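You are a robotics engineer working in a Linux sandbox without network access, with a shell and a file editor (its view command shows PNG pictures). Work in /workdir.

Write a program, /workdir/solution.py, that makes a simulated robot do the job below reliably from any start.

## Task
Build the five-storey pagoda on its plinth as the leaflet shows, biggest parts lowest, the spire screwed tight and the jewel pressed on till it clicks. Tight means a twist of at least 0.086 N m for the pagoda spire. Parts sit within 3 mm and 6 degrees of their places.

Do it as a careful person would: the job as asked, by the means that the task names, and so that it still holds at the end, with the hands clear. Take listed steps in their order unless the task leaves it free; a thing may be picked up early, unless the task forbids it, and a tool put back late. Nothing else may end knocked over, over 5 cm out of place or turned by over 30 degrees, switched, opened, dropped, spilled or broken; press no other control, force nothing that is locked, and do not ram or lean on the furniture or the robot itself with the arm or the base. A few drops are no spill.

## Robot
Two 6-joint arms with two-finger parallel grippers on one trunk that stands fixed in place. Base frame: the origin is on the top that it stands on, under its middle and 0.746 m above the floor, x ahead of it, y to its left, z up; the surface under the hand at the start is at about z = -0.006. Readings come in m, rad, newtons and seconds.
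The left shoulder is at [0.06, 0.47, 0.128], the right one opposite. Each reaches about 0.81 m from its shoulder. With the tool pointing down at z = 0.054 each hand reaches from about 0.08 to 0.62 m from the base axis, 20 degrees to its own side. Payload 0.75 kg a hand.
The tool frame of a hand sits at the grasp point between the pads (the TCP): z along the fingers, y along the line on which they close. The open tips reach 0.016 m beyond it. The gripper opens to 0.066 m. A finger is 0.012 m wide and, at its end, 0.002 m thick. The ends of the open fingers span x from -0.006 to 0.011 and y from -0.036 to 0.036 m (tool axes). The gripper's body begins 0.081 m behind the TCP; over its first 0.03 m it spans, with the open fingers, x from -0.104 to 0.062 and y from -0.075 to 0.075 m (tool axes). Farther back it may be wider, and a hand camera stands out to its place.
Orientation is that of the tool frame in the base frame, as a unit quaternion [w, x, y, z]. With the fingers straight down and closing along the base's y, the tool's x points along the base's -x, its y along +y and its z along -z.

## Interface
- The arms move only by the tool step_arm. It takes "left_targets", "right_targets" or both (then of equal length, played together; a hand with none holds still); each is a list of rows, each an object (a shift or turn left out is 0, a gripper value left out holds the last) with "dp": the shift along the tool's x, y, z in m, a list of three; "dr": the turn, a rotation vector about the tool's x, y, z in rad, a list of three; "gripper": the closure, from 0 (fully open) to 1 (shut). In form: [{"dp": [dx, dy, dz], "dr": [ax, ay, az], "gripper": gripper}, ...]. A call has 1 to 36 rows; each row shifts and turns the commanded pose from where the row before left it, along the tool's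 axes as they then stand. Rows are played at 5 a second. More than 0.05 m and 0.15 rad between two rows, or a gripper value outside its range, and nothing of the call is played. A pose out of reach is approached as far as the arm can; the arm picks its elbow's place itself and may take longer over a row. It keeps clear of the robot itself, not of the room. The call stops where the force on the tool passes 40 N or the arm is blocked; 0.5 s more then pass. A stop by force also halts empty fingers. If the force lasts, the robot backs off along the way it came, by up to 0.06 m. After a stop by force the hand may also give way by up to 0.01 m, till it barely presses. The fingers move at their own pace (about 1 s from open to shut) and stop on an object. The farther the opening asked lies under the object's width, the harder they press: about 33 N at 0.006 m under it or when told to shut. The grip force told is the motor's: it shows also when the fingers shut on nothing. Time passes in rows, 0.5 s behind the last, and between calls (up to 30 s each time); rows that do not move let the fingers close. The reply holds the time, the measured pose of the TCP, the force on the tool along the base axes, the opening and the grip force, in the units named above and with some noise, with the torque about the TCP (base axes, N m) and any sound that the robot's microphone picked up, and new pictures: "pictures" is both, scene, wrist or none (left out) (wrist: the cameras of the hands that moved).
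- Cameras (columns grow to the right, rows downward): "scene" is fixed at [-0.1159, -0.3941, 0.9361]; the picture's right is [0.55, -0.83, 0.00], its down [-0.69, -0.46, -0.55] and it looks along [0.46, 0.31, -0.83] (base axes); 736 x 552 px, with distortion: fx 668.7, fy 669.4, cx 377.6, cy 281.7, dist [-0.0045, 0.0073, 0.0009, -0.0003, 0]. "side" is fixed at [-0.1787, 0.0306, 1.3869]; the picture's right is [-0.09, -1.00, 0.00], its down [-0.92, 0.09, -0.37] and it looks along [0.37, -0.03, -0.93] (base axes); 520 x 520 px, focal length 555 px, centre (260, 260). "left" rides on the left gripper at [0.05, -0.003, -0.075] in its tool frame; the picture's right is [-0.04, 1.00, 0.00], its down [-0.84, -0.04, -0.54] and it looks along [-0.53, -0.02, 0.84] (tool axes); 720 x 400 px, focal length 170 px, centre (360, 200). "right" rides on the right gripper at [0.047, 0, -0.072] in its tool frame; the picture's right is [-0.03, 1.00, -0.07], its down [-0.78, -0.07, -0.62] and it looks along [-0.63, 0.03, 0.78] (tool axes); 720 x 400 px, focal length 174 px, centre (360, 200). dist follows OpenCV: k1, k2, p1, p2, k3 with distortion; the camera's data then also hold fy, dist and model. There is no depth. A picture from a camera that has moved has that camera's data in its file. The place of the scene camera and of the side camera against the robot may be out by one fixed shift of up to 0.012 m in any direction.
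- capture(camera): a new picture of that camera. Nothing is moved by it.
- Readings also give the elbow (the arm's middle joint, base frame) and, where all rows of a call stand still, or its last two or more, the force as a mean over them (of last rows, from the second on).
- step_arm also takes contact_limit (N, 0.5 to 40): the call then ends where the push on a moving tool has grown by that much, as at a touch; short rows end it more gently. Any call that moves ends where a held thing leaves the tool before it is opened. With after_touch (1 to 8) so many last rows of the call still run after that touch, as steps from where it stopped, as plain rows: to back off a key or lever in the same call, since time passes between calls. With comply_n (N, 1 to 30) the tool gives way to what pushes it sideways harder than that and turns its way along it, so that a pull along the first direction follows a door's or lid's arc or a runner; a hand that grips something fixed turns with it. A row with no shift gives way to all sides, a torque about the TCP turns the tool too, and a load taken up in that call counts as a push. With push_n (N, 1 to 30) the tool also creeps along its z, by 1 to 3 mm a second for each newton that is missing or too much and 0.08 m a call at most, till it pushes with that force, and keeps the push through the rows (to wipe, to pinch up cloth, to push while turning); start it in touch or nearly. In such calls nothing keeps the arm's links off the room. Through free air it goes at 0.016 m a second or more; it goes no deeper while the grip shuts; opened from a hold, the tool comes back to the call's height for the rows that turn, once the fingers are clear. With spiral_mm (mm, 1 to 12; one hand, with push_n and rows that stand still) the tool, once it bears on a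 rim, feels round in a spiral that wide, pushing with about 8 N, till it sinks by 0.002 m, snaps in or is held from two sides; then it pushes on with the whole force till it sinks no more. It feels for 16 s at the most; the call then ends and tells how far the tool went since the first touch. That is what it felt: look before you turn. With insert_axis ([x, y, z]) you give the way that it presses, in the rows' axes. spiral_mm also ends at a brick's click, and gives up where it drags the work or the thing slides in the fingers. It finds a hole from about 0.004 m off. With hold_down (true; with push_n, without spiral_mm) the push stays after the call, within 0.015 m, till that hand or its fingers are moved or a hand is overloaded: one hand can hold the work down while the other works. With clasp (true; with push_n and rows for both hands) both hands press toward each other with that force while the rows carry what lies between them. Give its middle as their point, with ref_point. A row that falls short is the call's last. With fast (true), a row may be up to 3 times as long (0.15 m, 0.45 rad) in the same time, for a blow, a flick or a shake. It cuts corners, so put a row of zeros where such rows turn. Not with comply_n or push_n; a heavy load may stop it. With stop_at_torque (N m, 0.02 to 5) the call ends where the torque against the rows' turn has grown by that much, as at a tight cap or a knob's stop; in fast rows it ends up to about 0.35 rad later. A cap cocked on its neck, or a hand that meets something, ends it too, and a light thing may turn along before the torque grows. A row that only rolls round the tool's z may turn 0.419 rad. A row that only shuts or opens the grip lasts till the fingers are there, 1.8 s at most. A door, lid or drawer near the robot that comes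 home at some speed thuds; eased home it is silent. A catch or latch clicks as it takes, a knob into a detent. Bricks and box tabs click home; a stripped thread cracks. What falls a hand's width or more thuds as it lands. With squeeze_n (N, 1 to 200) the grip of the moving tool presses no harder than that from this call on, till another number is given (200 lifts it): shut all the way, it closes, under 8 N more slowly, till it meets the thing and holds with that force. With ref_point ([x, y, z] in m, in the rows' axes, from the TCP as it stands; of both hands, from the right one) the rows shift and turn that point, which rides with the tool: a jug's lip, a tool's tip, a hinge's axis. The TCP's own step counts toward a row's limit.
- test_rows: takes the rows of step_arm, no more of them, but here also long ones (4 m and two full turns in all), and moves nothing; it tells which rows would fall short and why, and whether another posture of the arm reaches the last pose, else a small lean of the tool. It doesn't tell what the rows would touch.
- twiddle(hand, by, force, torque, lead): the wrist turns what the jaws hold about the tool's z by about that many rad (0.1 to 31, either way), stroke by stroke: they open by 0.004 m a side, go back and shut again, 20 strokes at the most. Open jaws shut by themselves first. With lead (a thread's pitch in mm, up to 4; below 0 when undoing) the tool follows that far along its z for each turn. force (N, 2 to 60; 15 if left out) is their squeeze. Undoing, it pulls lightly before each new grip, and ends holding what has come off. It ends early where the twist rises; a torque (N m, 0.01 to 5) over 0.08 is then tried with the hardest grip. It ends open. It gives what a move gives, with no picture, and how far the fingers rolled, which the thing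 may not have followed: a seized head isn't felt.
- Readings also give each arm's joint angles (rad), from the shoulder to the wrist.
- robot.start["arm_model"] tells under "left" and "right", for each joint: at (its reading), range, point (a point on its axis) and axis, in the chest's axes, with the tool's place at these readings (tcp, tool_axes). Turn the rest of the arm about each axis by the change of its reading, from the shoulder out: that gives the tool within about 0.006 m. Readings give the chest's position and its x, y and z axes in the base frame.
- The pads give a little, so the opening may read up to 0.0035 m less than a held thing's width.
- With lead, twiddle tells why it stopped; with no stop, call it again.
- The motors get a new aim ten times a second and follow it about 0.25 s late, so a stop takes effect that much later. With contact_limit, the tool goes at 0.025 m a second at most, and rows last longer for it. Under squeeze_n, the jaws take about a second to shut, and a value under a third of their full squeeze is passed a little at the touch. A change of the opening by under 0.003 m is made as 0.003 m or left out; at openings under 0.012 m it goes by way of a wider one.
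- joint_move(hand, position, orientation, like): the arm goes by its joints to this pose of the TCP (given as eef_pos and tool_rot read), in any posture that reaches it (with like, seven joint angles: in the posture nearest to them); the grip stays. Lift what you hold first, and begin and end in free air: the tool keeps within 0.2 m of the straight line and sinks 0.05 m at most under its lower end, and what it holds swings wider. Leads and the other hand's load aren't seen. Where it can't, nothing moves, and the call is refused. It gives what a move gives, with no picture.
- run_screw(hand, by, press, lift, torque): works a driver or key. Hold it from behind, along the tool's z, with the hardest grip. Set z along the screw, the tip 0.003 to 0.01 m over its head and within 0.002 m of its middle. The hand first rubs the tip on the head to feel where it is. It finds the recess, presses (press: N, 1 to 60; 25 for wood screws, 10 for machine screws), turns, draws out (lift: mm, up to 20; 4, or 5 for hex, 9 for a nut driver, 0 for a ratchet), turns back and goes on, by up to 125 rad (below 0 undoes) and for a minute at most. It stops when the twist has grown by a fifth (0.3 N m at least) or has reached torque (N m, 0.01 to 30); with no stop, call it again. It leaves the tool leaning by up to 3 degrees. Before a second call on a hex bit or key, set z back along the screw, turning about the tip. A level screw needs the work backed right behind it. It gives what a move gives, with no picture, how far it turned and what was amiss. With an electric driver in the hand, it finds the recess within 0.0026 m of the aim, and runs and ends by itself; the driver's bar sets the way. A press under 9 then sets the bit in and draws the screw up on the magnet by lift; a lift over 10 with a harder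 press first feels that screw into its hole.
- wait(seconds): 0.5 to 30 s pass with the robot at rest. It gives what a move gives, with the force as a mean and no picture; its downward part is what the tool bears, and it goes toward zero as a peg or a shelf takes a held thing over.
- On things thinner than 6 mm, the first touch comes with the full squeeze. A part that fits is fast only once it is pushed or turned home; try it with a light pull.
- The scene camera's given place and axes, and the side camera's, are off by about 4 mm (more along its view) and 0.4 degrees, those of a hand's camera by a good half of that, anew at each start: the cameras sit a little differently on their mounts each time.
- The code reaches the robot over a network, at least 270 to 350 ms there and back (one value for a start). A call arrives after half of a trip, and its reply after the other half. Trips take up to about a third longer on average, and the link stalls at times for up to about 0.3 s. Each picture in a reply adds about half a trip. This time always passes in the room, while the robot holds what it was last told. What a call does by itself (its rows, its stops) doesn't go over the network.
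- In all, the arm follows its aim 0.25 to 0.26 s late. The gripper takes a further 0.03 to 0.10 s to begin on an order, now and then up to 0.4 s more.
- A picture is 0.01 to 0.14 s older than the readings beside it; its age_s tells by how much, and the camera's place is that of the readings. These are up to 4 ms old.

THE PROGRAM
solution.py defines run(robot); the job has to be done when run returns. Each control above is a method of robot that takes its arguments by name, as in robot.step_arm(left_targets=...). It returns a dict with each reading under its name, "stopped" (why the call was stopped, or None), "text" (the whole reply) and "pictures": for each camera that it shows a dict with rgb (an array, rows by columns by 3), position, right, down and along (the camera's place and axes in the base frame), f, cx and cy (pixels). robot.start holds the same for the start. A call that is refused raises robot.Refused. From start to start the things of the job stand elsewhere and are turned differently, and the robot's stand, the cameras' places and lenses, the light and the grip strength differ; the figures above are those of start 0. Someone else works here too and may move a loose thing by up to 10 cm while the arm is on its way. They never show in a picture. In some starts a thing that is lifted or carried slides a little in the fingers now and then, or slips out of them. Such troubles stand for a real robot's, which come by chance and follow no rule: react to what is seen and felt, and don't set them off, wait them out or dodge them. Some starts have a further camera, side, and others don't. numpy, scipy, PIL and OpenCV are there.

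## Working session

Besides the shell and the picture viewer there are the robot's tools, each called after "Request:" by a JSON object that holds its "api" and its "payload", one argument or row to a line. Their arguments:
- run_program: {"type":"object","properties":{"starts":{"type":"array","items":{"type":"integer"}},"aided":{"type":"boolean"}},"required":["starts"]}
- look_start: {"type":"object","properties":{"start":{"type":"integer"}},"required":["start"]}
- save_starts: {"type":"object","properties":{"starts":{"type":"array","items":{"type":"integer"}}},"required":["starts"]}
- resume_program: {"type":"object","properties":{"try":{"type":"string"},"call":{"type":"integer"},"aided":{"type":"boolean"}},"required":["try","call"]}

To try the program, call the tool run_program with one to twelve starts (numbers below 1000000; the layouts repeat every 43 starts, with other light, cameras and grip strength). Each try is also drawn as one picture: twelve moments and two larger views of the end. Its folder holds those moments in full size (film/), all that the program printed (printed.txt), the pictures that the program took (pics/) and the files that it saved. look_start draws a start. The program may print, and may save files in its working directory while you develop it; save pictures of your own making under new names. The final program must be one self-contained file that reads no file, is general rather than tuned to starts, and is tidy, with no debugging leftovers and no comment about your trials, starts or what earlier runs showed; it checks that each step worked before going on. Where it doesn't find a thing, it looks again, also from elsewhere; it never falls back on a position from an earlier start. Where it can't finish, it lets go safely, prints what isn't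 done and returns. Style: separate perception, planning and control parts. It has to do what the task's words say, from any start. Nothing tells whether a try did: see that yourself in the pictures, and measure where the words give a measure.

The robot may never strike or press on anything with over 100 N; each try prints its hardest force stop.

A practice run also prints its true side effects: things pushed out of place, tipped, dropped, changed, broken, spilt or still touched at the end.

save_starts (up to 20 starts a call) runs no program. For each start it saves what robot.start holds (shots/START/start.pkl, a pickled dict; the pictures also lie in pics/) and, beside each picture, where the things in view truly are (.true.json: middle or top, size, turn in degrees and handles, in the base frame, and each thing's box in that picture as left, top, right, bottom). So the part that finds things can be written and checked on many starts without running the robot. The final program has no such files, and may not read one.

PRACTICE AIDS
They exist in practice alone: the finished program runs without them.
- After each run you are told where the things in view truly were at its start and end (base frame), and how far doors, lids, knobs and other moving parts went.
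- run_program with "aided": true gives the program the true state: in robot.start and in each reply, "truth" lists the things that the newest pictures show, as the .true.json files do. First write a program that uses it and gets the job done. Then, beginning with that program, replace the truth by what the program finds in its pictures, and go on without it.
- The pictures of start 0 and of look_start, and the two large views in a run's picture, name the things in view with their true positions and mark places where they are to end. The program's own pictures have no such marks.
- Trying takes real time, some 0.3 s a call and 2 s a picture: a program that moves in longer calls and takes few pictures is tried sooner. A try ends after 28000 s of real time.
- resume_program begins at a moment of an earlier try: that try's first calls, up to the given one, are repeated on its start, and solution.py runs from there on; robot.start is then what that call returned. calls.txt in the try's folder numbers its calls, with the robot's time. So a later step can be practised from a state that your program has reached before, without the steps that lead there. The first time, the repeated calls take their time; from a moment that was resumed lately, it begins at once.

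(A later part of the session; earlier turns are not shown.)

```bash
cd /workdir && cat src/35_sight.py src/40_plan.py
```

```text
# ======================================================================================================
# Perception: following and finding the parts in the hand cameras' pictures
# ======================================================================================================

FINGER_COLOUR, STONE_COLOUR = np.array([30.4, 28.7, 26.8]), np.array([146.0, 146.0, 146.0])
GOOD_FIT = 0.65

Finding = namedtuple("Finding", "merit part fit")


def lattice(count):
    """Points that fill the square from -1 to 1."""
    return np.array(list(itertools.product(np.linspace(-1, 1, count), repeat=2)))


def resting_poses(part, tumbled):
    """The ways in which a part can rest on a level surface, with its middle over the origin."""
    turns = [turn(Z * yaw * DEG) for yaw in range(0, 1 if part.round else 90, 10)]
    slopes = (90,) if part.round else {"storey": (90, 122), "roof": (180,)}.get(part.kind, ()) if tumbled else ()
    turns += [turn(Z * yaw * DEG) @ turn(Y * slope * DEG) for yaw, slope in box(range(0, 360, 15), slopes)]
    return [frame(rotation, [*-(rotation @ part.shape.middle)[:2], -(part.shape.points @ rotation[2]).min()])
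            for rotation in turns]


class Sight:
    """One picture of a hand camera, read against the estimate as it stands."""

    def __init__(self, estimate, hand, picture):
        self.estimate, self.hand, self.picture = estimate, hand, picture
        self.seen = {}

    def things(self, but=()):
        """What stands in front of the camera, as (shape, pose) in its axes."""
        estimate, back = self.estimate, inverse(self.estimate.camera(self.hand))
        return ([(make_fingers(estimate.gaps[hand]), back @ estimate.tool(hand)) for hand in HANDS]
                + [(shape, back @ pose) for shape, pose in estimate.fixtures.values()]
                + [(part.shape, back @ estimate.pose(part) @ estimate.sized)
                   for part in estimate.known() if part not in but])

    def colours_of(self, material, things=None):
        """The colours of the pixels that should show some material."""
        pixels = (lattice(240) + 1) / 2 * (self.picture.size - 1)
        shown = (self.picture.cast(things or self.things(), pixels)[1] == material).reshape(240, 240)
        return self.picture.colours(pixels.reshape(240, 240, 2))[binary_erosion(shown, iterations=1 if things else 2)]

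    def fit_fingers(self):
        """Learns from the fingers' outline how the camera sits on the hand."""
        estimate, key = self.estimate, (self.hand, "mount")
        expected, slopes = inverse(estimate.values[key]), -adjoint(estimate.values[key]) @ estimate.filter.select(key)
        fits = [self.picture.fit(make_fingers(estimate.gaps[self.hand]), shift(Y * down) @ expected,
                                 2 * estimate.filter.doubt(slopes) + spread(2, 0.2)) for down in (-0.003, 0, 0.003)]
        fit = max(filter(None, fits), key=lambda fit: fit.quality, default=None)
        if fit and fit.quality > 0.75:
            estimate.filter.update(slopes, *estimate.weigh(fit, expected, slopes, spread(0.5, 0.3))[:2])

    def fit(self, part, start, doubt, others):
        fit = self.picture.fit(part.shape, start, doubt, others, self.estimate.scale)
        if fit and 0.4 < fit.quality < 0.8:
            fit = self.picture.fit(part.shape, fit.pose, doubt, others, self.estimate.scale)
        return fit if fit and fit.quality > GOOD_FIT and fit.count > (20 if part is JEWEL else 45) else None

    def right_way_round(self, part, fit):
        """For a part whose ends look much alike: the fit, or its reverse if the views so far speak for that."""
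        estimate, middle = self.estimate, shift(0.9 * part.shape.middle)
        reverse = self.fit(part, fit.pose @ middle @ spin(X * np.pi) @ inverse(middle),
                           adjoint(middle) @ spread(2, 5) @ adjoint(middle).T, self.things([part]))
        estimate.conviction[part] += fit.quality - (reverse.quality if reverse else 0.55)
        if estimate.conviction[part] > -0.08:
            return fit
        estimate.locate(part, estimate.camera(self.hand) @ reverse.pose)
        return reverse

    def absorb(self, part, fit, may_have_moved=True):
        """Feeds the filter with a fit. A fit far off the estimate is dropped, or shows a move."""
        estimate = self.estimate
        if part is JEWEL and part in estimate.loose():
            fit = self.right_way_round(part, fit)
        expected, slopes = estimate.sighting(self.hand, part)
        to_camera = inverse(fit.pose)[:3, 3]
        blur = (0.1 * MM + 0.0012 * norm(to_camera)) * (1.5 if part.round or part is PLINTH else 1)
        lean = blur / part.shape.radius / DEG
        about_middle = adjoint(shift(part.shape.middle))
        noise = about_middle @ spread(blur / MM, [lean, lean, 90 if part.round else lean]) @ about_middle.T
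        noise[:3, :3] += np.outer(to_camera, to_camera) * (blur / part.shape.radius) ** 2
        information, pull, surprise = estimate.weigh(fit, expected, slopes, noise)
        if surprise > 30:
            if fit.quality < 0.7 or not may_have_moved:
                return
            estimate.unsettle(part, self.hand)
            slopes = estimate.sighting(self.hand, part)[1]
        estimate.filter.update(slopes, information, pull)
        self.seen[part] = fit.quality, surprise

    def follow(self, part, may_have_moved):
        """Looks for a part where it is expected. A held one may have slid down, even by one of the spire's rings."""
        expected, slopes = self.estimate.sighting(self.hand, part)
        middle = apply(expected, part.shape.middle)
        if (norm(middle) > min(0.45, 0.1 + 10 * part.shape.radius)
                or not (may_have_moved or self.picture.contains(self.picture.project(middle)))):
            return
        others, about_middle = self.things([part]), adjoint(shift(part.shape.middle))
        slid = expected @ shift(-0.0047 * self.estimate.pose(part)[2, :3])
        for slack in [spread(0.7, 1.5), spread(4, 10)][:1 + may_have_moved]:
            doubt = 2 * self.estimate.filter.doubt(slopes) + about_middle @ slack @ about_middle.T
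            fit = self.fit(part, expected, doubt, others)
            if may_have_moved and part in self.estimate.holders:
                lower = self.fit(part, slid, doubt, others)
                if lower and lower.quality > (fit.quality if fit else GOOD_FIT) + 0.12:
                    fit = lower
            if fit:
                self.absorb(part, fit, may_have_moved)
                return

    def follow_all(self, focus=()):
        eye = self.estimate.camera(self.hand)[:3, 3]
        for part in sorted(self.estimate.known(),
                           key=lambda part: norm(self.estimate.pose(part)[:3, 3] - eye) / part.shape.radius):
            self.follow(part, part in focus)

    def misses_tower(self):
        """Whether the tower's top should show well, and yet neither the tower's edges nor its colour are there."""
        tower = self.estimate.tower
        expected = self.estimate.sighting(self.hand, tower[-1])[0]
        if set(tower) & set(self.seen) or self.picture.exposure(tower[-1].bulk, expected, self.things(tower)) < 0.6:
            return False
        material, least = (STONE, 0.5) if tower[-1] is PLINTH else (RED, 0.15)
        suits = likeness(self.colours_of(material, [(tower[-1].shape, expected @ self.estimate.sized)]), 0)[:, material]
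        return suits.sum() <= least * len(suits)

    def ground_view(self, height, but=()):
        """The picture laid onto the ground cells at some height: their colours, and which of them it shows
        with no known thing in the way."""
        camera = self.estimate.camera(self.hand)
        places = np.dstack([GROUND, np.full(GROUND.shape[:2], height)])
        seen = apply(inverse(camera), places)
        pixels = self.picture.project(seen)
        free = (self.picture.contains(pixels, 2) & (seen[..., 2] > 0.02)
                & (norm(GROUND - camera[:2, 3], axis=2) < min(0.3, 1.3 * (camera[2, 3] - height))))
        free[free] = np.isinf(self.picture.cast(self.things(but), pixels[free])[0])
        return self.picture.colours(pixels), binary_erosion(free, iterations=2)

    def map_boards(self):
        colours, free = self.ground_view(self.estimate.table + BOARD_HEIGHT)
        self.estimate.felt[free] = likeness(colours[free], 0)[:, FELT] > 0.5

    def table_warmths(self):
        colours, free = self.ground_view(self.estimate.table)
        suits = likeness(colours[free], 0)
        return warmth_of(colours[free][suits[:, [RED, FELT, PAPER, ROBOT]].max(1, initial=0) < 0.3])

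    def spots(self, part, but=()):
        """Places that look like this kind of part and that no known thing explains, best first."""
        height = self.level_of(part) + (0.005 if part.round else 0.02)
        size, least = (0.0045, 0.18) if part is JEWEL else (0.014, 0.12)
        colours, free = self.ground_view(height, but)

        def blurred(values, blur):
            image = np.zeros(free.shape, np.float32)
            image[free] = values
            return gaussian_filter(image, blur / GROUND_CELL)

        warmths = np.maximum(warmth_of(colours[free]), self.picture.table_warmth)
        suits = likeness(colours[free], blurred(warmths, 3 * size)[free] / blurred(1, 3 * size)[free]).T
        if part is PLINTH:
            stone_ring = 1.4 * blurred(suits[STONE], 0.027) - 0.9 * blurred(suits[STONE], 0.009)
            response = 1.5 * stone_ring * blurred(suits[WOOD], 0.009)
        else:
            response = blurred(suits[BRASS if part.round else RED], size)
        peaks = (response == maximum_filter(response, 13)) & (response > least)
        return [np.r_[place, height] for place in GROUND[peaks][np.argsort(-response[peaks])][:8]]

    def level_of(self, part):
        """About how high a part's foot is: in the tower, or else on the table or on a board."""
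        if part in self.estimate.tower:
            return self.estimate.pose(part)[2, 3]
        return self.estimate.table + (0 if part is PLINTH else 0.6 * BOARD_HEIGHT)

    def match(self, part, pose, others, reach):
        """Slides a part's silhouette over the picture to where its colours suit best: (score, pose there)."""
        picture, back = self.picture, inverse(self.estimate.camera(self.hand))
        seen = back @ pose @ self.estimate.sized
        corners = picture.project(apply(seen, part.bulk.points))
        pixels = corners.min(0) + (lattice(24) + 1) / 2 * np.ptp(corners, axis=0)
        material = picture.cast([(part.shape, seen)], pixels)[1]
        shown = (material != ROOM) & picture.contains(pixels) & np.isinf(picture.cast(others, pixels)[0])
        slides = np.c_[lattice(15), np.zeros(225)] * reach
        middles = picture.project(apply(back, apply(pose, part.shape.middle) + slides))
        suits = picture.suits_at(pixels[shown] + (middles - middles[112])[:, None], material[shown])
        weights = np.where(np.isin(material[shown], (TILE, STONE)), 0.25, 1)
        scores = (suits - 0.4) @ weights * np.prod(np.ptp(corners, axis=0))
        return scores.max(), shift(slides[scores.argmax()]) @ pose

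    def recognise(self, spot, parts, but=()):
        """Which of the parts lies at a spot: a finding, or None."""
        estimate, others = self.estimate, self.things(but)
        camera, camera_slopes = estimate.pose_and_slopes((self.hand, "mount"))
        level, findings = self.level_of(parts[0]), []
        for part in parts:
            matches = [(0, shift([*spot[:2], level]) @ pose) for pose in resting_poses(part, len(parts) == 1)]
            for reach, kept in (0.032 if part is SPIRE else 0.012, 8), (0.004, 6 if part is JEWEL else 2):
                matches = sorted((self.match(part, pose, others[:2], reach) for _, pose in matches),
                                 key=lambda entry: -entry[0])[:kept]
            for score, pose in matches:
                start, back = inverse(camera) @ pose, adjoint(frame(pose[:3, :3].T, part.shape.middle))
                if score <= 0 or self.picture.exposure(part.bulk, start, others) < (0.5 if part is PLINTH else 0.8):
                    continue
                doubt = (back @ spread(4, [6, 6, 10]) @ back.T
                         + estimate.filter.doubt(adjoint(inverse(start)) @ camera_slopes) / 4)
                fit = self.fit(part, start, doubt, others)
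                if fit:
                    found = camera @ fit.pose
                    lowest = apply(found @ estimate.sized, part.shape.points)[:, 2].min()
                    foot = (lowest + found[2, 3]) / 2 if found[2, 2] > 0.9 else lowest
                    off = (foot - level) / (0.004 + np.sqrt(np.trace(doubt[:3, :3]) - 3 * 0.004 ** 2))
                    findings.append(Finding(fit.quality - 0.02 * off ** 2, part, fit))
        if not findings:
            return None
        kind = max(findings, key=lambda finding: finding.fit.count * (finding.fit.quality - 0.5)).part.kind
        best = max((finding for finding in findings if finding.part.kind == kind), key=lambda finding: finding.merit)
        return best if best.merit > (0.64 if best.part is SPIRE else 0.7) else None

    def search(self, parts, doubted=()):
        """Looks for those of some parts, all of one look, that aren't seen yet, at the spots that no other
        known thing explains but the doubted ones."""
        estimate, parts = self.estimate, [part for part in parts if part not in self.seen]
        but = [*parts, *doubted]
        findings = [self.recognise(spot, parts, but) for spot in (self.spots(parts[0], but) if parts else ())]
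        for _, part, fit in sorted(filter(None, findings), key=lambda finding: -finding.merit):
            found = estimate.camera(self.hand) @ fit.pose
            rivals = [other for other in estimate.loose()
                      if norm(estimate.middle(other) - apply(found, part.shape.middle)) < 0.015]
            if part in self.seen or set(rivals) & set(self.seen):
                continue
            for rival in rivals:
                estimate.forget(rival)
            if part in estimate.tower:
                yaw = heading((inverse(found) @ estimate.pose(part))[:, 0])
                fit = self.fit(part, fit.pose @ spin(Z * (yaw - wrap(yaw, np.pi / 2))), spread(1, 1), self.things(but))
            else:
                estimate.locate(part, found)
            if fit:
                self.absorb(part, fit)

    def take_stock(self):
        """Finds the loose storeys and roofs that are new, have been moved, or were taken for others."""
        loose = [part for part in STOREYS + ROOFS if part not in [*self.estimate.tower, *self.estimate.holders]]
        self.search(loose)

    def leaflet_votes(self, stands):
        """How well the picture suits the leaflet at each stand (x, y, yaw): paper inside its rim, none outside."""
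        across, up = np.linspace(-0.19, 0.19, 8), np.linspace(0.15, 0.9, 4)
        marks = np.array(box(across, (0.04, 0.3), (1,)) + box((-0.195, 0.195), up, (1,))
                         + box(across, (-0.06,), (-1,)) + box((-0.23, 0.23), up - 0.1, (-1,)))
        flat = stands[:, :2] @ [[1], [1j]] + np.exp(1j * stands[:, 2:]) * (0.186 * marks[:, 1] + 1j * marks[:, 0])
        heights = self.estimate.table + 0.265 * marks[:, 1].clip(0) + 0 * flat.real
        seen = apply(inverse(self.estimate.camera(self.hand)), np.stack([flat.real, flat.imag, heights], -1))
        pixels = self.picture.project(seen)
        shown = self.picture.contains(pixels) * (1 - self.picture.suits_at(pixels, ROBOT))
        return (shown * (self.picture.suits_at(pixels, PAPER) - 0.45)) @ marks[:, 2]
# ======================================================================================================
# Planning: clearances and routes
# ======================================================================================================

FULL_GAP = 0.066
JOINT_LEVERS = np.array([0.5, 0.5, 0.45, 0.3, 0.3, 0.25])  # turn a joint's angle into a length of way
TWIST_LEVERS = np.array([1, 1, 1, 0.15, 0.15, 0.15])
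GAZE = unit(np.array([-0.12, 0, 1]))  # from a hand camera to the middle of what the fingers leave open
PALM = Shape([(box((-45, 64), (-79, 79), (-150, -78)), ROBOT), (box((-125, -45), (-45, 45), (-160, -76)), ROBOT)])
LEAFLET_ZONE = Shape([(box((410, 800), (-380, 380), (0,)) + box((600, 800), (-380, 380), (265,)), PAPER)])


def pointing(yaw, tilt=0.0):
    """The tool's axes with the fingers down, then tilted toward the heading `yaw`, the camera going under."""
    return turn(Z * yaw) @ turn(Y * (np.pi - tilt))


def other_hand(hand):
    return HANDS[hand == "left"]


class Surroundings:
    """What one arm has to keep clear of, as a cloud of points. `but` names parts and hands to leave out."""

    def __init__(self, estimate, hand, but=()):
        self.estimate, self.hand, self.link = estimate, hand, estimate.links[hand]
        self.low = np.maximum(self.link.limits[:, 0] + 0.1, [-2.4, -1.3, 0.5, -2.4, 0.25, -9])
        self.high = np.minimum(self.link.limits[:, 1] - 0.1, [2.4, 9, 2.9, 2.4, 9, 9])
        things = list({"leaflet": (LEAFLET_ZONE, np.eye(4)), **estimate.fixtures}.values())
        things += [(part.bulk, estimate.pose(part) @ estimate.sized) for part in estimate.known()
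                   if part not in but and estimate.holders.get(part) != hand]
        clouds, other = [apply(pose, skin(shape)) for shape, pose in things], other_hand(hand)
        if other not in but:
            elbow, _, wrist, _ = estimate.links[other].chain(estimate.joints[other])[1][2:]
            clouds += [apply(estimate.tool(other), skin(shape)) for shape in (PALM, make_fingers(FULL_GAP))]
            clouds.append(np.linspace(elbow, wrist, 20))
        self.cloud = np.vstack(clouds)
        self.tree = cKDTree(self.cloud)

    def outward(self, place):
        return heading(place - self.link.shoulder)

    def reach(self, tool):
        """Joint angles for a pose of the tool, well inside the arm's range, or None."""
        joints = self.estimate.joints_for(self.hand, tool)
        return joints if joints is not None and ((joints > self.low) & (joints < self.high)).all() else None

    def clearance(self, joints, gap, load=None):
        """The least distance to anything of the arm, its fingers and the part that they hold."""
        estimate = self.estimate
        tool, pivots, _ = self.link.chain(joints + estimate.values[self.hand, "offset"])
        tool = twist(estimate.values[self.hand, "base"]) @ tool
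        bodies = [(PALM, tool), (make_fingers(round(gap, 3)), tool)]
        if load:
            bodies.append((load.bulk, tool @ estimate.values[load] @ estimate.sized))
        least = min(0.04, apply(tool, PALM.points)[:, 2].min() - estimate.table - BOARD_HEIGHT)
        for shape, pose in bodies:
            near = self.cloud[self.tree.query_ball_point(apply(pose, shape.middle), shape.radius + 0.03)]
            if len(near):
                least = min(least, shape.distance(apply(np.linalg.inv(pose), near)).min())
        arm = np.vstack([np.linspace(pivots[2], pivots[4], 15), np.linspace(pivots[4], apply(tool, -0.14 * Z), 4)])
        return min(least, self.tree.query(arm, distance_upper_bound=0.08)[0].min() - 0.04)

    def effort(self, tools, gap, load=None):
        """How awkward and how cramped the worst of some poses of the tool is; infinite if one can't be taken."""
        postures = [self.reach(tool) for tool in tools]
        if any(joints is None for joints in postures):
            return np.inf
        room, postures = min(self.clearance(joints, gap, load) for joints in postures), np.array(postures)
        margins = np.minimum(postures - self.low, self.high - postures)
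        strain = np.exp(-margins / 0.15).sum(1) + np.abs(postures) @ [0, 0, 0, 0.15, 0, 0.1]
        return strain.max() + 4 * MM / room if room > 2 * MM else np.inf

    def route(self, goal):
        """Joint angles to pass on the way to `goal`: the shortest clear way of a few, else the clearest."""
        estimate = self.estimate
        start, gap, load = estimate.joints[self.hand], estimate.gaps[self.hand], estimate.held_by(self.hand)
        ends = self.clearance(start, gap, load), self.clearance(goal, gap, load)
        paths = [np.array([start, *out, *back[::-1], goal])
                 for out, back in itertools.product(self.escapes(start), self.escapes(goal))]
        best = -np.inf, None
        for path in sorted(paths, key=lambda path: norm(np.diff(path, axis=0) * JOINT_LEVERS, axis=1).sum()):
            marks = np.r_[0, np.cumsum(norm(np.diff(path, axis=0) * JOINT_LEVERS, axis=1) + 1e-9)]
            spare = np.inf
            for gone in np.arange(0.01, marks[-1], 0.02):
                wanted = min(0.025, ends[0] + 0.1 * gone - 0.003, ends[1] + 0.1 * (marks[-1] - gone) - 0.003)
                joints = np.array([np.interp(gone, marks, column) for column in path.T])
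                lowest = self.link.forward(joints)[2, 3] - estimate.table - 0.04
                over_table = lowest + max(0, 0.06 - 0.5 * min(gone, marks[-1] - gone)) - (0.04 if load else 0)
                spare = min(spare, self.clearance(joints, gap, load) - wanted, over_table)
                if spare < best[0]:
                    break
            best = max(best, (spare, path[1:]), key=lambda entry: entry[0])
            if spare > 0:
                break
        return best[1] if best[0] > -0.015 else None

    def escapes(self, joints):
        """Ways out of a posture: none, straight up, and up and then toward or away from the shoulder."""
        tool, ways = self.estimate.tool(self.hand, joints), [[]]
        inward = unit((self.link.shoulder - tool[:3, 3]) * [1, 1, 0])
        for up, back in itertools.product((0.02, 0.06, 0.12, 0.2, 0.3), (0, 0.06, 0.15, -0.1)):
            way = [self.reach(shift(Z * min(up, 0.04)) @ tool), self.reach(shift(Z * up + inward * back) @ tool)]
            if way[1] is not None:
                ways.append([stop for stop in way if stop is not None])
        return ways

    def peek(self, tool, picture):
        """A pose near `tool` from which the camera sees the tower's top past the part in the fingers."""
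        estimate, gap, top = self.estimate, self.estimate.gaps[self.hand], self.estimate.tower[-1]
        load, to_camera = estimate.held_by(self.hand), inverse(estimate.values[self.hand, "mount"])
        blinds = [(make_fingers(gap), to_camera), (load.bulk, to_camera @ estimate.values[load] @ estimate.sized)]

        def drawback(offset):
            seen = to_camera @ inverse(shift(offset) @ tool) @ estimate.pose(top)
            return 3 * norm(offset) - picture.exposure(top.bulk, seen, blinds)

        stops = (shift(offset) @ tool for offset in sorted(0.12 * np.c_[lattice(9), np.zeros(81)], key=drawback))
        return next((stop for stop in stops if self.effort([stop, between(stop, tool, 0.5)], gap, load) < 2), tool)

    def viewpoint(self, target, distance, yaw, tilt, lowest):
        """Joint angles from which the camera sees a target, as near to the given yaw and tilt as can be."""
        estimate = self.estimate
        eye, load = estimate.values[self.hand, "mount"][:3, 3], estimate.held_by(self.hand)
        changes = sorted(box(range(-180, 180, 15), range(-40, 70, 10)), key=lambda c: abs(c[0]) + 2 * abs(c[1]))
        for more_yaw, more_tilt in np.array(changes) * DEG:
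            tool = frame(pointing(yaw + more_yaw, tilt + more_tilt), target) @ shift(-eye - distance * GAZE)
            joints = self.reach(tool) if tool[2, 3] > estimate.table + lowest else None
            if joints is not None and self.clearance(joints, FULL_GAP, load) > 0.02:
                return joints
        return None
```

```bash
cd /workdir && cat src/45_grips.py
```

```text
# ======================================================================================================
# Planning: grips, places, screwing strokes and the press
# ======================================================================================================

TIP_CORNERS = np.array([[-0.001, 0, 0.0165], [0.009, 0, 0.0165]])
PAD_MIDDLE = shift([0.003, 0, 0.008])
PRESS_TILT = -70 * DEG  # lays the backs of the shut fingers level
PRESS_POINT = frame(pointing(0, PRESS_TILT).T, [-0.0055, 0, 0.004])
STAND_OFF = shift(-0.05 * Z)
UPENDING = pointing(0, 70 * DEG)  # stands a roof on edge
SHEDDING = frame(UPENDING.T) @ frame(pointing(0, 35 * DEG), -0.1 * X)  # backs off and lets it slide off the fingers

Pick = namedtuple("Pick", "cost hand grip gap interim", defaults=(np.inf, None, None, None, None))
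Strokes = namedtuple("Strokes", "hand tilt first middle last")


def stance(estimate, part):
    """A part's pose with nothing arbitrary in it: a round part has its y axis level, and stands or lies flat."""
    pose = estimate.pose(part)
    if not part.round:
        return pose
    slope = angle(pose[:3, 2], Z)
    if part is JEWEL and abs(slope - np.pi / 2) < 25 * DEG:
        slope = np.pi / 2
    rotation = turn(Z * heading(pose[:3, 2])) @ turn(Y * slope) if slope > 30 * DEG else None
    return frame(rotation, estimate.middle(part)) @ shift(-part.shape.middle * estimate.scale)


def yaws_of(part, pose=np.eye(4)):
    """The ways round in which the fingers can take a part in some pose."""
    lying = pose[2, 2] < 0.8
    return np.arange(0, 360, 180 if lying and part.round else 15 if part.round else 90) * DEG


def opening(estimate, part):
    return min(FULL_GAP, part.hold_width * estimate.scale + (0.012 if part.round else 0.016))


def lifted(tool):
    return shift(0.05 * Z) @ tool


def way_out(estimate, part):
    """The shifts that draw a part out from under the tower's eaves; none if it can rise where it is."""
    points = apply(inverse(estimate.pose(PLINTH)) @ estimate.pose(part) @ estimate.sized, skin(part.bulk))
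    overlap = PLINTH.width * estimate.scale / 2 + 0.004 - np.abs(points[:, :2]).max(1).min()
    away = unit((estimate.middle(part) - estimate.middle(PLINTH)) * [1, 1, 0]) * (1.5 * overlap + 0.008)
    return [shift(0.012 * Z), shift(away + 0.016 * Z)] if overlap > 0 and ROOFS[0] in estimate.tower else []


def overturned(part, pose):
    return part.kind == "roof" and pose[2, 2] < 0


def retreat(part, pose):
    """How a hand draws back from a part that it leaves in some pose."""
    return SHEDDING if part.kind == "roof" and abs(pose[2, 2]) < 0.5 else STAND_OFF


def peg_height(estimate):
    """How far the peg, stud or pin that takes the next part stands out over its seat."""
    tops = [apply(estimate.pose(part), Z * part.height * estimate.scale)[2] for part in estimate.tower]
    return max(tops) - estimate.seat()[2, 3]


def screwing_pose(estimate, yaw, tilt):
    return frame(pointing(yaw, tilt), apply(estimate.pose(SPIRE), Z * 0.028 * estimate.scale)) @ inverse(PAD_MIDDLE)


def pressing_pose(estimate, yaw):
    return frame(turn(Z * yaw), apply(estimate.pose(JEWEL), Z * JEWEL.height * estimate.scale)) @ inverse(PRESS_POINT)


class Planner:
    """Chooses how to handle one part. With `whim` the choices vary, so that a retry differs from the last try.
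    `permits(hand, tool, gap)` tells whether the robot lets a hand come that near to itself, and `snags` are
    places at which a fingertip may have been stopped."""

    def __init__(self, estimate, part, whim=0, permits=lambda hand, tool, gap: True, snags=()):
        self.estimate, self.part, self.permits, self.snags = estimate, part, permits, snags
        self.whim, self.random = min(whim, 2) * 0.4, np.random.default_rng(whim)
        self.around = {hand: Surroundings(estimate, hand, (part, *HANDS)) for hand in HANDS}
        self.boards, self.plates = estimate.boards(), estimate.plates()
        self.gap, self.seat_costs = opening(estimate, part), {}

    def effort(self, hand, tools, gap):
        return self.around[hand].effort(tools, gap) + self.whim * self.random.random()

    def square_grip(self, yaw, tilt):
        """The pads take a storey's peg or a roof's balcony, as low down as they can."""
        roof = self.part.kind == "roof"
        grip = frame(pointing(yaw, tilt)) @ shift([-0.003, 0, -0.013 if roof else -0.006])
        lowest = self.part.hold_low * self.estimate.scale + (0.5 * MM if roof else 3 * MM)
        return abs(tilt) * (2 if tilt > 0 else 3), shift(Z * (lowest - apply(grip, TIP_CORNERS)[:, 2].min())) @ grip

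    def snagging(self, blades):
        """How likely the fingers are to come down on a board or a plate, or where they have been stopped before."""
        nearness = 0.0025 - distance_to(self.boards + self.plates, blades + 0.002 * Z).min()
        before = [norm(blades - snag, axis=1).min() for snag in self.snags]
        return 2 * np.clip(nearness / MM, 0, 6) + 2 * np.exp(-np.square(before) / 0.004 ** 2).sum()

    def round_grip(self, pose, rotation, height, gap):
        """The pads take a round part across its axis at some height, reaching as far past it as the ground allows."""
        underside = apply(pose @ self.estimate.sized, self.part.shape.points)[:, 2].min()
        choices, forward = [(np.inf, None)], pose[:3, :3] @ rotation[:, 2]
        for aside in 0, -2.5 * MM, 2.5 * MM:
            grip = frame(rotation, Z * height * self.estimate.scale) @ shift(X * aside - TIP_CORNERS.mean(0))
            blades = apply(pose @ grip, blade_ends(gap))
            deepest = min(5.5 * MM, (blades[:, 2].min() - underside - 0.5 * MM) / max(0.2, -forward[2]))
            choices += [(4 * MM / bite + bool(aside) + self.snagging(blades + bite * forward), grip @ shift(Z * bite))
                        for bite in np.arange(deepest, 2 * MM, -MM)]
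        return min(choices, key=lambda entry: entry[0])

    def grips(self, pose):
        """The ways to hold the part in some pose, as (cost, tilt in degrees, the tool in the part's axes)."""
        tilts = (30, 45, 60, 75, 90) if self.part.round else (0, 15, 30, 45, 60, 75)
        for tilt, yaw in itertools.product(sorted({*tilts, *-np.array(tilts)}), yaws_of(self.part, pose)):
            if self.part.round:
                height = (self.part.hold_low + self.part.hold_high) / 2
                cost, grip = self.round_grip(pose, pointing(yaw, tilt * DEG), height, self.gap)
                yield cost + abs(abs(tilt) - 45) / 45, tilt, grip
            elif abs(tilt) <= 45 or self.part.kind == "storey":
                cost, grip = self.square_grip(yaw, tilt * DEG)
                yield cost, tilt, grip

    def seat(self, hand, grip):
        """The easiest way round to put the part on the tower with some grip: (cost, yaw)."""
        above, choices = shift(Z * (peg_height(self.estimate) + 0.02)), []
        for yaw in yaws_of(self.part):
            tool = self.estimate.seat(yaw) @ grip
            choices.append((self.effort(hand, [tool, above @ tool, tool @ STAND_OFF], self.gap + 0.01), yaw))
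        return min(choices)

    def approach(self, hand, tool, gap):
        """The effort of getting to a grip and away with the part."""
        effort = self.effort(hand, [tool, tool @ STAND_OFF, lifted(tool)], gap)
        return effort + np.exp((0.15 - norm(apply(tool, -0.04 * Z) - self.estimate.links[hand].foot)) / 0.02)

    def direct_pick(self, pose):
        """The best grip that takes the part from some pose straight to the tower."""
        best = Pick()
        for (cost, tilt, grip), hand in itertools.product(sorted(self.grips(pose), key=lambda entry: entry[0]), HANDS):
            if cost < best.cost:
                cost += self.approach(hand, pose @ grip, self.gap)
            if cost < best.cost:
                if (hand, tilt) not in self.seat_costs:
                    self.seat_costs[hand, tilt] = self.seat(hand, grip)[0]
                cost += self.seat_costs[hand, tilt]
            if cost < best.cost and self.permits(hand, pose @ grip, self.gap):
                best = Pick(cost, hand, grip, self.gap)
        return best

    def hole_grips(self):
        """The ways to take an overturned roof, with one fingertip in its hole and one against its eave."""
        inner, outer = np.array([self.part.hole, self.part.width]) * self.estimate.scale / 2
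        for yaw, side, (tilt, corner) in box(yaws_of(self.part), (-1, 1), zip((-36 * DEG, 40 * DEG), TIP_CORNERS)):
            grip = frame(turn(X * np.pi) @ pointing(yaw, tilt), (2 * MM + 0.16 * self.part.hole) * Z)
            yield 0, grip @ shift(Y * side * (inner + outer) / 2 - corner), outer - inner + 0.008

    def turning_pick(self, pose):
        """The best grip that stands an overturned roof on edge, leaning so that it falls right side up."""
        for pick in self.ranked(pose, self.hole_grips()):
            leaning = frame(UPENDING @ pick.grip[:3, :3].T, pose[:3, 3])
            for place in () if overturned(self.part, leaning) else self.resting_places(pick.hand, pick.grip, leaning):
                return pick._replace(interim=place)
        return Pick()

    def makeshift_grips(self, pose):
        """Grips that only have to carry the part, as (cost, grip, gap). Of a part that doesn't stand, a storey's
        walls will do, and a round part may be taken askew."""
        part, scale = self.part, self.estimate.scale
        if pose[2, 2] > 0.8:
            yield from ((cost, grip, self.gap) for cost, _, grip in self.grips(pose))
        elif part.kind == "roof":
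            yield from self.hole_grips()
        elif part.kind == "storey":
            for yaw, tilt in box(yaws_of(part), np.arange(-165, 180, 15) * DEG):
                grip = frame(pointing(yaw, tilt), Z * 0.6 * part.seat * scale) @ inverse(PAD_MIDDLE)
                yield 2 * angle((pose @ grip)[:3, 2], -Z), grip, min(FULL_GAP, part.width * scale + 0.014)
        else:
            height = part.shape.middle[2] if part is JEWEL else (part.hold_low + part.hold_high) / 2
            for skew, tilt, room in box(np.arange(0, 360, 15) * DEG, np.arange(-60, 61, 15) * DEG, (0.012, 0.005)):
                if part is JEWEL or abs(np.sin(skew)) < 0.6:
                    gap = round(part.hold_width * scale + 0.006 * min(1, 1.5 * abs(np.sin(skew))) + room, 3)
                    rotation = pose[:3, :3].T @ pointing(heading(pose[:, 2]) + skew, tilt)
                    cost, grip = self.round_grip(pose, rotation, height, gap)
                    yield cost + abs(tilt) + abs(np.sin(skew)) + 3 * np.sin(2 * skew) ** 2 + 0.006 / room, grip, gap

    def ranked(self, pose, grips):
        """Those of some (cost, grip, gap) that a hand can get to, as picks, the easiest first."""
        picks = [Pick(2 + cost + self.approach(hand, pose @ grip, gap), hand, grip, gap)
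                 for (cost, grip, gap), hand in itertools.product(grips, HANDS) if cost < np.inf]
        return (pick for pick in sorted(picks, key=lambda pick: pick.cost)
                if pick.cost < np.inf and self.permits(pick.hand, pose @ pick.grip, pick.gap))

    def relay_pick(self, pose, onward):
        """The best grip that takes the part to an interim place from which the pick `onward` can be made."""
        for pick in itertools.islice(self.ranked(pose, self.makeshift_grips(pose)), 3):
            places = itertools.islice(self.resting_places(pick.hand, pick.grip, pose), 12)
            cost, interim = min(((onward(place).cost + 0.05 * rank, place) for rank, place in enumerate(places)),
                                key=lambda entry: entry[0], default=(np.inf, None))
            if cost < np.inf:
                return pick._replace(interim=interim)
        return Pick()

    def pick(self):
        """How to take the part: straight to where it has to go or, where that is hard, to an interim place."""
        pose = stance(self.estimate, self.part)
        onward = self.turning_pick if overturned(self.part, pose) else self.direct_pick
        direct = onward(pose)
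        return direct if direct.cost < 5 else min(direct, self.relay_pick(pose, onward), key=lambda pick: pick.cost)

    def resting_places(self, hand, grip, pose):
        """Poses on free, level ground in which a hand can lay the part down the way that it lies in `pose`."""
        part, cloud = self.part, self.around[hand].cloud
        spots = np.array(box(np.arange(0.12, 0.45, 0.02), np.arange(-0.4, 0.41, 0.02)))
        room = cKDTree(cloud[:, :2]).query(spots)[0] - part.shape.radius
        order = np.argsort(0.2 * norm(spots - pose[:2, 3], axis=1) + 0.1 * np.abs(spots[:, 1]) - np.minimum(room, 0.06))
        tried = np.zeros((0, 2))
        for spot in spots[order][room[order] > 0.01]:
            patch = np.insert(spot + lattice(7) * (0.8 * part.shape.radius + 0.02), 2, self.estimate.table, axis=1)
            ground = self.estimate.table + BOARD_HEIGHT * (distance_to(self.boards, patch) < 0)
            if np.ptp(ground) > 0 or (norm(tried - spot, axis=1) < 0.07).any():
                continue
            tried, choices = np.vstack([tried, spot]), []
            for yaw in np.arange(0, 360, 30) * DEG:
                laid = frame(turn(Z * yaw) @ pose[:3, :3], [*spot, 0]) @ shift(-part.shape.middle)
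                laid = shift(Z * (ground[0] - apply(laid @ self.estimate.sized, part.shape.points)[:, 2].min())) @ laid
                tool = laid @ grip
                choices.append((self.effort(hand, [tool, lifted(tool), tool @ retreat(part, laid)], self.gap), laid))
            yield from (laid for cost, laid in sorted(choices, key=lambda entry: entry[0])[:3] if cost < np.inf)

    def strokes(self):
        """The hand, the tilt and the headings of the tool that give the longest clockwise strokes on the spire."""
        choices = []
        for hand, tilt in itertools.product(HANDS, np.array([20, 30, 40, 50]) * DEG):
            middle = self.around[hand].outward(self.estimate.middle(SPIRE))

            def easy(yaw):
                return self.around[hand].effort([screwing_pose(self.estimate, yaw, tilt)], 0.05) < 1.5

            ends = [[middle, *itertools.takewhile(easy, middle + side * np.arange(0, 66, 5) * DEG)][-1]
                    for side in (1, -1)]
            if ends[0] - ends[1] > 45 * DEG:
                effort = self.effort(hand, [screwing_pose(self.estimate, yaw, tilt) for yaw in ends], 0.05)
                choices.append((ends[1] - ends[0] + abs(tilt - 30 * DEG) + 0.5 * effort,
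                                Strokes(hand, tilt, ends[0], middle, ends[1])))
        return min(choices)[1] if choices else None

    def press(self):
        """The hand and the heading of the tool for pressing on the jewel: (cost, hand, yaw)."""
        tools = {yaw: pressing_pose(self.estimate, yaw) for yaw in np.arange(0, 360, 10) * DEG}
        return min((self.effort(hand, [tool, shift(0.02 * Z) @ tool @ STAND_OFF], 0), hand, yaw)
                   for hand in HANDS for yaw, tool in tools.items())
```

```bash
cd /workdir && sed -n 1,330p src/60_job.py
```

```text
# ======================================================================================================
# The job: finding the parts
# ======================================================================================================

FAR, NEAR = 0.29, 0.14  # distances of the camera for a sweep and for a close look


def nearest_hand(place):
    return HANDS[int(place[1] < 0)]


def swerve(attempt):
    """An angle by which views differ from one attempt to the next."""
    return 40 * DEG * np.sin(2.4 * attempt)


class Scout:
    """Takes the cameras to where they find what is asked for."""

    LOOKOUTS = np.array(box((0.06, 0.2, 0.34, 0.48), (-0.48, -0.3, -0.1, 0.1, 0.3, 0.48), (0,)))
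    STANDS = np.array(box(np.arange(0.3, 0.72, 0.012), np.arange(-0.3, 0.3, 0.02), np.arange(-30, 31, 4) * DEG))

    def __init__(self, body):
        self.body, self.estimate = body, body.estimate
        self.votes, self.surveyed = np.zeros(len(self.STANDS)), False
        self.kit = np.zeros(3)  # about where the small parts lay at first

    def glance(self, hand, *how, **more):
        """A view that may be out of the arm's reach; then it gives None."""
        try:
            return self.body.view(hand, *how, **more)
        except Setback:
            return None

    def survey(self, attempt):
        """Finds the plinth, the leaflet, the boards and the parts, and learns the arms' errors on the way."""
        for hand in sorted(HANDS, key=lambda hand: -self.estimate.tool(hand)[2, 3]):
            self.body.park(hand)
        for hand, side in zip(HANDS, (1, -1)):
            self.calibrate(hand, side, attempt)
            for ahead in 0.08, 0.24, 0.38, 0.5:
                sight = self.glance(hand, [ahead, 0.28 * side, 0], FAR, side * max(0, 0.45 - ahead) * 3, 0)
                if sight:
                    self.note_leaflet(sight)
                    sight.take_stock()
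                    for part in SPIRE, JEWEL:
                        if part not in self.estimate.values and (part is SPIRE or SPIRE in self.estimate.values):
                            sight.search([part])
                    sight.map_boards()
        self.kit = np.mean([self.estimate.middle(part) for part in self.estimate.known() if part.kind != "roof"], 0)
        for part in PARTS[:-1]:  # the jewel is in nobody's way, and is easier to find on a cleared table
            if part not in self.estimate.values:
                self.find(part)
        self.surveyed = True

    def calibrate(self, hand, side, attempt):
        """Looks at the plinth from several sides. Its grey stone also tells the camera's colour cast."""
        body, estimate = self.body, self.estimate
        for ahead, across in box((0.28, 0.18, 0.38), (0.08, -0.03, 0.2)):
            sight = self.glance(hand, [ahead, across * side, 0], FAR, side * 50 * DEG + swerve(attempt))
            if sight:
                sight.fit_fingers()
                sight.search([PLINTH])
                if PLINTH in sight.seen:
                    break
        else:
            raise Setback("the plinth was not found")
        cast = STONE_COLOUR / np.median(sight.colours_of(STONE), 0)
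        body.gains[hand] = body.gains[hand] * cast / cast.mean() ** 0.6
        warmths = [[body.table_warmths[hand]]]
        for aside, tilt, distance in (50 * side, 15, 0.22), (0, 40, 0.26), (-50 * side, 15, 0.22):
            sight = self.glance(hand, estimate.middle(PLINTH), distance, aside * DEG, tilt * DEG)
            if sight:
                sight.fit_fingers()
                sight.search([PLINTH])
                self.votes += sight.leaflet_votes(self.STANDS)
                warmths.append(sight.table_warmths())
        body.table_warmths[hand] = np.median(np.concatenate(warmths))

    def note_leaflet(self, sight):
        self.votes += sight.leaflet_votes(self.STANDS)
        x, y, yaw = self.STANDS[self.votes.argmax()]
        self.estimate.fixtures["leaflet"] = LEAFLET, frame(turn(Z * yaw), [x, y, self.estimate.table])

    def find(self, part, attempt=0, last=None):
        """Looks for a loose part where it was last and then all over the table, closely at whatever may be it."""
        estimate, examined = self.estimate, np.zeros((0, 3))
        last = self.kit * [0.7, 1, 0] if last is None else last
        for place in [last, *sorted(self.LOOKOUTS, key=lambda place: norm(place - last))]:
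            sight = self.glance(nearest_hand(place), place, FAR - 0.03 * (attempt % 3), swerve(attempt) * 2)
            if not sight:
                continue
            sight.take_stock()
            for spot in [] if part in sight.seen else sight.spots(part)[:3]:
                if part not in estimate.values and (norm(examined - spot, axis=1) > 0.03).all():
                    examined = np.vstack([examined, spot])
                    self.examine(part, spot, attempt)
            if part in estimate.values:
                return

    def examine(self, part, spot, attempt):
        """Recognises a part afresh from close by and from two sides. Gives up once nothing like it shows there."""
        self.estimate.forget(part)
        hand, distance, sightings = nearest_hand(spot), NEAR + 0.8 * part.shape.radius, 0
        for aside, tilt in np.array([(50, 25), (-50, 25), (0, 0)]) * DEG:
            sight = self.glance(hand, spot, distance, aside + swerve(attempt), tilt, focus=[part])
            if sight:
                sight.search([part])
                sight.map_boards()
                if part in sight.seen:
                    sightings, spot = sightings + 1, self.estimate.middle(part)
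                if sightings > 1 or not (sightings or any(norm(best - spot) < 0.03 for best in sight.spots(part)[:1])):
                    return

    def study(self, part, attempt):
        """Makes sure of a loose part's pose before a grip is chosen."""
        estimate = self.estimate
        last = estimate.middle(part) * [1, 1, 0] if part in estimate.values else None
        if last is not None:
            self.examine(part, last + Z * (estimate.table + 0.01), attempt)
        if part not in estimate.values:
            self.find(part, attempt, last)
        if part not in estimate.values:
            raise Setback(f"the {part.name} was not found")
        if part is JEWEL:
            estimate.rest_jewel()
        if part is SPIRE:
            estimate.rest_spire()

    def check_neighbours(self, part, attempt):
        """Makes sure of the loose parts that seem to be in the way to one."""
        places = {other: self.estimate.middle(other) for other in self.estimate.loose()}
        for other, place in places.items():
            if other is not part and norm(place - places[part]) < part.shape.radius + other.shape.radius + 0.02:
                self.examine(other, place, attempt)

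    def tower_views(self, attempt):
        """Looks at the tower's top from several sides, and seeks the tower where it isn't seen at once."""
        estimate = self.estimate
        for aside in np.array([35, -35, 0, 70]) * DEG:
            top = estimate.tower[-1]
            sight = self.glance(self.body.working or HANDS[0], estimate.seat()[:3, 3], 0.12 if top.round else 0.18,
                                aside + swerve(attempt), (45 if top.round else 25) * DEG, focus=[top])
            if sight:
                for part in [part for part in estimate.tower if not part.round][:-3:-1]:
                    if not set(estimate.tower) & set(sight.seen):
                        sight.search([part], estimate.tower)
                yield sight

    def check_tower(self, attempt, coming=None):
        """Counts what is on the tower: also the coming part if it sits there after all, but none that has left."""
        estimate, sightings = self.estimate, Counter()
        last = estimate.values.pop(coming, None)
        for sight in self.tower_views(attempt):
            sightings.update(list(sight.seen))
            if coming:
                estimate.expect_on_tower(coming, spread(0.7, 1.5))
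                sight.follow(coming, False)
                if coming in sight.seen and estimate.count_in(coming):
                    return
                estimate.forget(coming)
            if sightings[estimate.tower[-1]] > bool(coming):
                break
        if last is not None:
            estimate.locate(coming, last)
        if not any(sightings[part] for part in estimate.tower):
            raise Setback("the tower was not found")
        while not sightings[estimate.tower[-1]]:
            estimate.tower.pop()


# ======================================================================================================
# The job: building
# ======================================================================================================

class Stacker:
    """Takes a part from where it lies and puts it on the tower."""

    # Where a hole is felt for: ahead and sideways. The camera is least sure along its view.
    ASIDES = np.array([(0, 0), (0, 0), (1.4, 0), (-1.4, 0), (0, 1.2), (0, -1.2), (2.7, 0), (-2.7, 0)]) * MM

    def __init__(self, body, scout):
        self.body, self.scout, self.estimate = body, scout, body.estimate
        self.lay = np.eye(4)  # how the part in the hand lay before
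        self.snags = []

    def add(self, part, attempt):
        if attempt:
            self.scout.check_tower(attempt, part)
        if len(self.estimate.tower) != PARTS.index(part):
            return
        if attempt or part.round or part not in self.estimate.values:
            self.scout.study(part, attempt)
        permits = functools.partial(self.body.permits, spare=0.004 if attempt % 3 < 2 else 0)
        pick = Planner(self.estimate, part, attempt, permits, self.snags).pick()
        if pick.hand is None:
            self.scout.check_neighbours(part, attempt)
            raise Setback(f"the fingers can't get at the {part.name}")
        self.take(part, pick, wary=attempt < 2)
        if pick.interim is None:
            self.put_on(part, pick.hand, attempt)
        else:
            self.lay_down(part, pick.hand, pick.interim @ pick.grip)

    def take(self, part, pick, wary):
        body, estimate, arm = self.body, self.estimate, self.body.arms[pick.hand]
        hover = 0.009 if part.round else 0.002  # the tips feel their way down from here

        def goal(back=0.0):
            return shift(Z * min(back, hover) / 2) @ stance(estimate, part) @ pick.grip @ shift(-back * Z)

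        def check(strictly):
            sight = body.look(pick.hand, [part])
            if strictly:
                sight.take_stock()
            if (strictly and part not in sight.seen) or norm(untwist(inverse(planned) @ goal()) * TWIST_LEVERS) > 0.03:
                raise Setback(f"the {part.name} is not where it was")
            joints = estimate.joints_for(pick.hand, goal())
            if joints is None or Surroundings(estimate, pick.hand, [part]).clearance(joints, pick.gap) < -MM:
                raise Setback(f"the way to the {part.name} is no longer free")

        planned = goal()
        arm.open_to(pick.gap)
        body.bring(pick.hand, goal() @ STAND_OFF)
        check(True)
        arm.glide(goal(0.015), 0.01)
        arm.settle(goal(0.015), leeway(1.5, 3, 1, 1), tries=2)
        check(wary)
        arm.glide(shift(hover * Z) @ goal(), 0.004)
        if part.round:
            arm.settle(shift(hover * Z) @ goal(), leeway(0.8, 2, 1.2, 1.5), PAD_MIDDLE, tries=3)
            arm.lower(goal(), PAD_MIDDLE, MM, 0.0035)
        else:
            arm.settle(goal(), leeway(1, 1, 1.2, 1.5), PAD_MIDDLE)
        if norm(arm.miss(goal(), PAD_MIDDLE)[:3]) > (3 if part.round else 4.5) * MM:
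            self.snags += [apply(arm.tool, TIP_CORNERS.mean(0) + Y * side * pick.gap / 2) for side in (-1, 1)]
            arm.glide(shift(0.012 * Z) @ arm.tool, 0.004, free=False)
            raise Setback(f"the fingers didn't get down to the {part.name}")
        self.lay = stance(estimate, part)
        along_pads = untwist(inverse(arm.tool) @ goal()) * [1, 0, 1, 0, 1, 0]
        arm.open_to(0)
        excess, allowed = arm.gap + 1.1 * MM - part.hold_width * estimate.scale, (3 if part.round else 1.8) * MM
        if abs(excess) > allowed and pick.interim is None:
            raise Setback(f"the fingers shut to {arm.gap / MM:.0f} mm, which doesn't suit the {part.name}")
        estimate.attach(part, pick.hand, twist(along_pads) @ inverse(pick.grip))
        self.lift(part, pick.hand)

    def lift(self, part, hand):
        arm = self.body.arms[hand]
        for stop in [step @ arm.tool for step in way_out(self.estimate, part)]:
            arm.glide(stop, 0.004)
            arm.settle(stop, leeway(3, 2.5, 3, 3), tries=2)
        arm.glide(lifted(arm.tool), 0.008)
        self.body.look(hand, [part])

    def put_on(self, part, hand, attempt):
        body, estimate, arm = self.body, self.estimate, self.body.arms[hand]

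        def goal(height=0.0, aside=(0, 0)):
            tool = estimate.seat(yaw) @ inverse(estimate.values[part])
            return shift(turn(Z * (heading(tool[:, 1]) - np.pi / 2)) @ [*aside, height]) @ tool

        def check(*focus):
            if body.look(hand, focus).misses_tower() and attempt % 3 < 2:
                raise Setback("the tower is not where it was")

        cost, yaw = Planner(estimate, part, attempt).seat(hand, inverse(estimate.values[part]))
        if cost == np.inf:
            raise Setback(f"the {part.name} can't go on the tower as it is held")
        peg = peg_height(estimate)
        # A part that stops under this height has gone on. Pulled off again, the spire would take a storey along.
        home = peg - 0.004 if part is SPIRE else part.proud + min((peg - part.proud) / 2, 0.005)
        body.bring(hand, Surroundings(estimate, hand, HANDS).peek(goal(peg + 0.025), body.pictures[hand]))
        check(part, estimate.tower[-1])
        for aside in self.ASIDES:
            arm.glide(goal(peg + 0.014), 0.012)
            arm.glide(goal(peg + 0.005), 0.004)
            arm.settle(goal(peg + 0.004), leeway(1, 2, 0.6, 0.6), estimate.values[part])
            check(part)
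            arm.settle(goal(peg + 0.002, aside), leeway(0.5, 1.5, 0.9, 0.9), estimate.values[part])
            left = arm.lower(goal(0, aside), estimate.values[part], peg - 0.004, 0.002)
            if left < peg - 0.004:
                left = arm.lower(goal(0, aside), estimate.values[part], part.proud + 0.8 * MM, 0.005)
            if part in estimate.fastened or not home < left < peg + 0.004:
                break
            estimate.shake_tower()
        if left > home and part not in estimate.fastened:
            raise Setback(f"the {part.name} didn't go on")
        self.let_go(part, hand)
        estimate.shake_tower()
        if part not in body.look(hand, [part]).seen or not estimate.count_in(part):
            raise Setback(f"the {part.name} wasn't seen to sit on the tower")

    def let_go(self, part, hand):
        arm = self.body.arms[hand]
        self.estimate.release(part, spread(1, 1.5))
        arm.open_to(arm.gap + (0.022 if part.round else 0.016))
        arm.glide(arm.tool @ retreat(part, self.estimate.pose(part)), 0.008)

    def lay_down(self, part, hand, goal):
        arm = self.body.arms[hand]
        self.body.bring(hand, lifted(goal))
        arm.glide(shift(0.008 * Z) @ goal, 0.008)
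        arm.lower(goal, PAD_MIDDLE, -0.004, 0.0025)
        self.let_go(part, hand)

    def free_hands(self):
        """After a setback: lays down what a hand holds, or else opens it and draws it back."""
        for hand, arm in self.body.arms.items():
            part = self.estimate.held_by(hand)
            if part:
                arm.glide(shift(0.03 * Z) @ arm.tool, 0.006)
                grip = inverse(self.estimate.values[part])
                places = Planner(self.estimate, part).resting_places(hand, grip, self.lay)
                self.lay_down(part, hand, next(places, self.lay) @ grip)
            elif hand == self.body.working:
                arm.open_to(arm.gap + 0.016)
                arm.glide(arm.tool @ STAND_OFF, 0.01)


class Finisher:
    """Screws the spire tight, squares the tower up again and presses the jewel home."""

    # N m: the growth that stops a stroke, and the reading (with the joints' friction in it) of slipping fingers
    SNUG, TIGHT = (0.06, 0.135), (0.11, 0.19)
    HARDEST_PRESS = 33  # N

    def __init__(self, body, scout):
        self.body, self.scout, self.estimate = body, scout, body.estimate
        self.snug = self.square = self.inspected = False
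```

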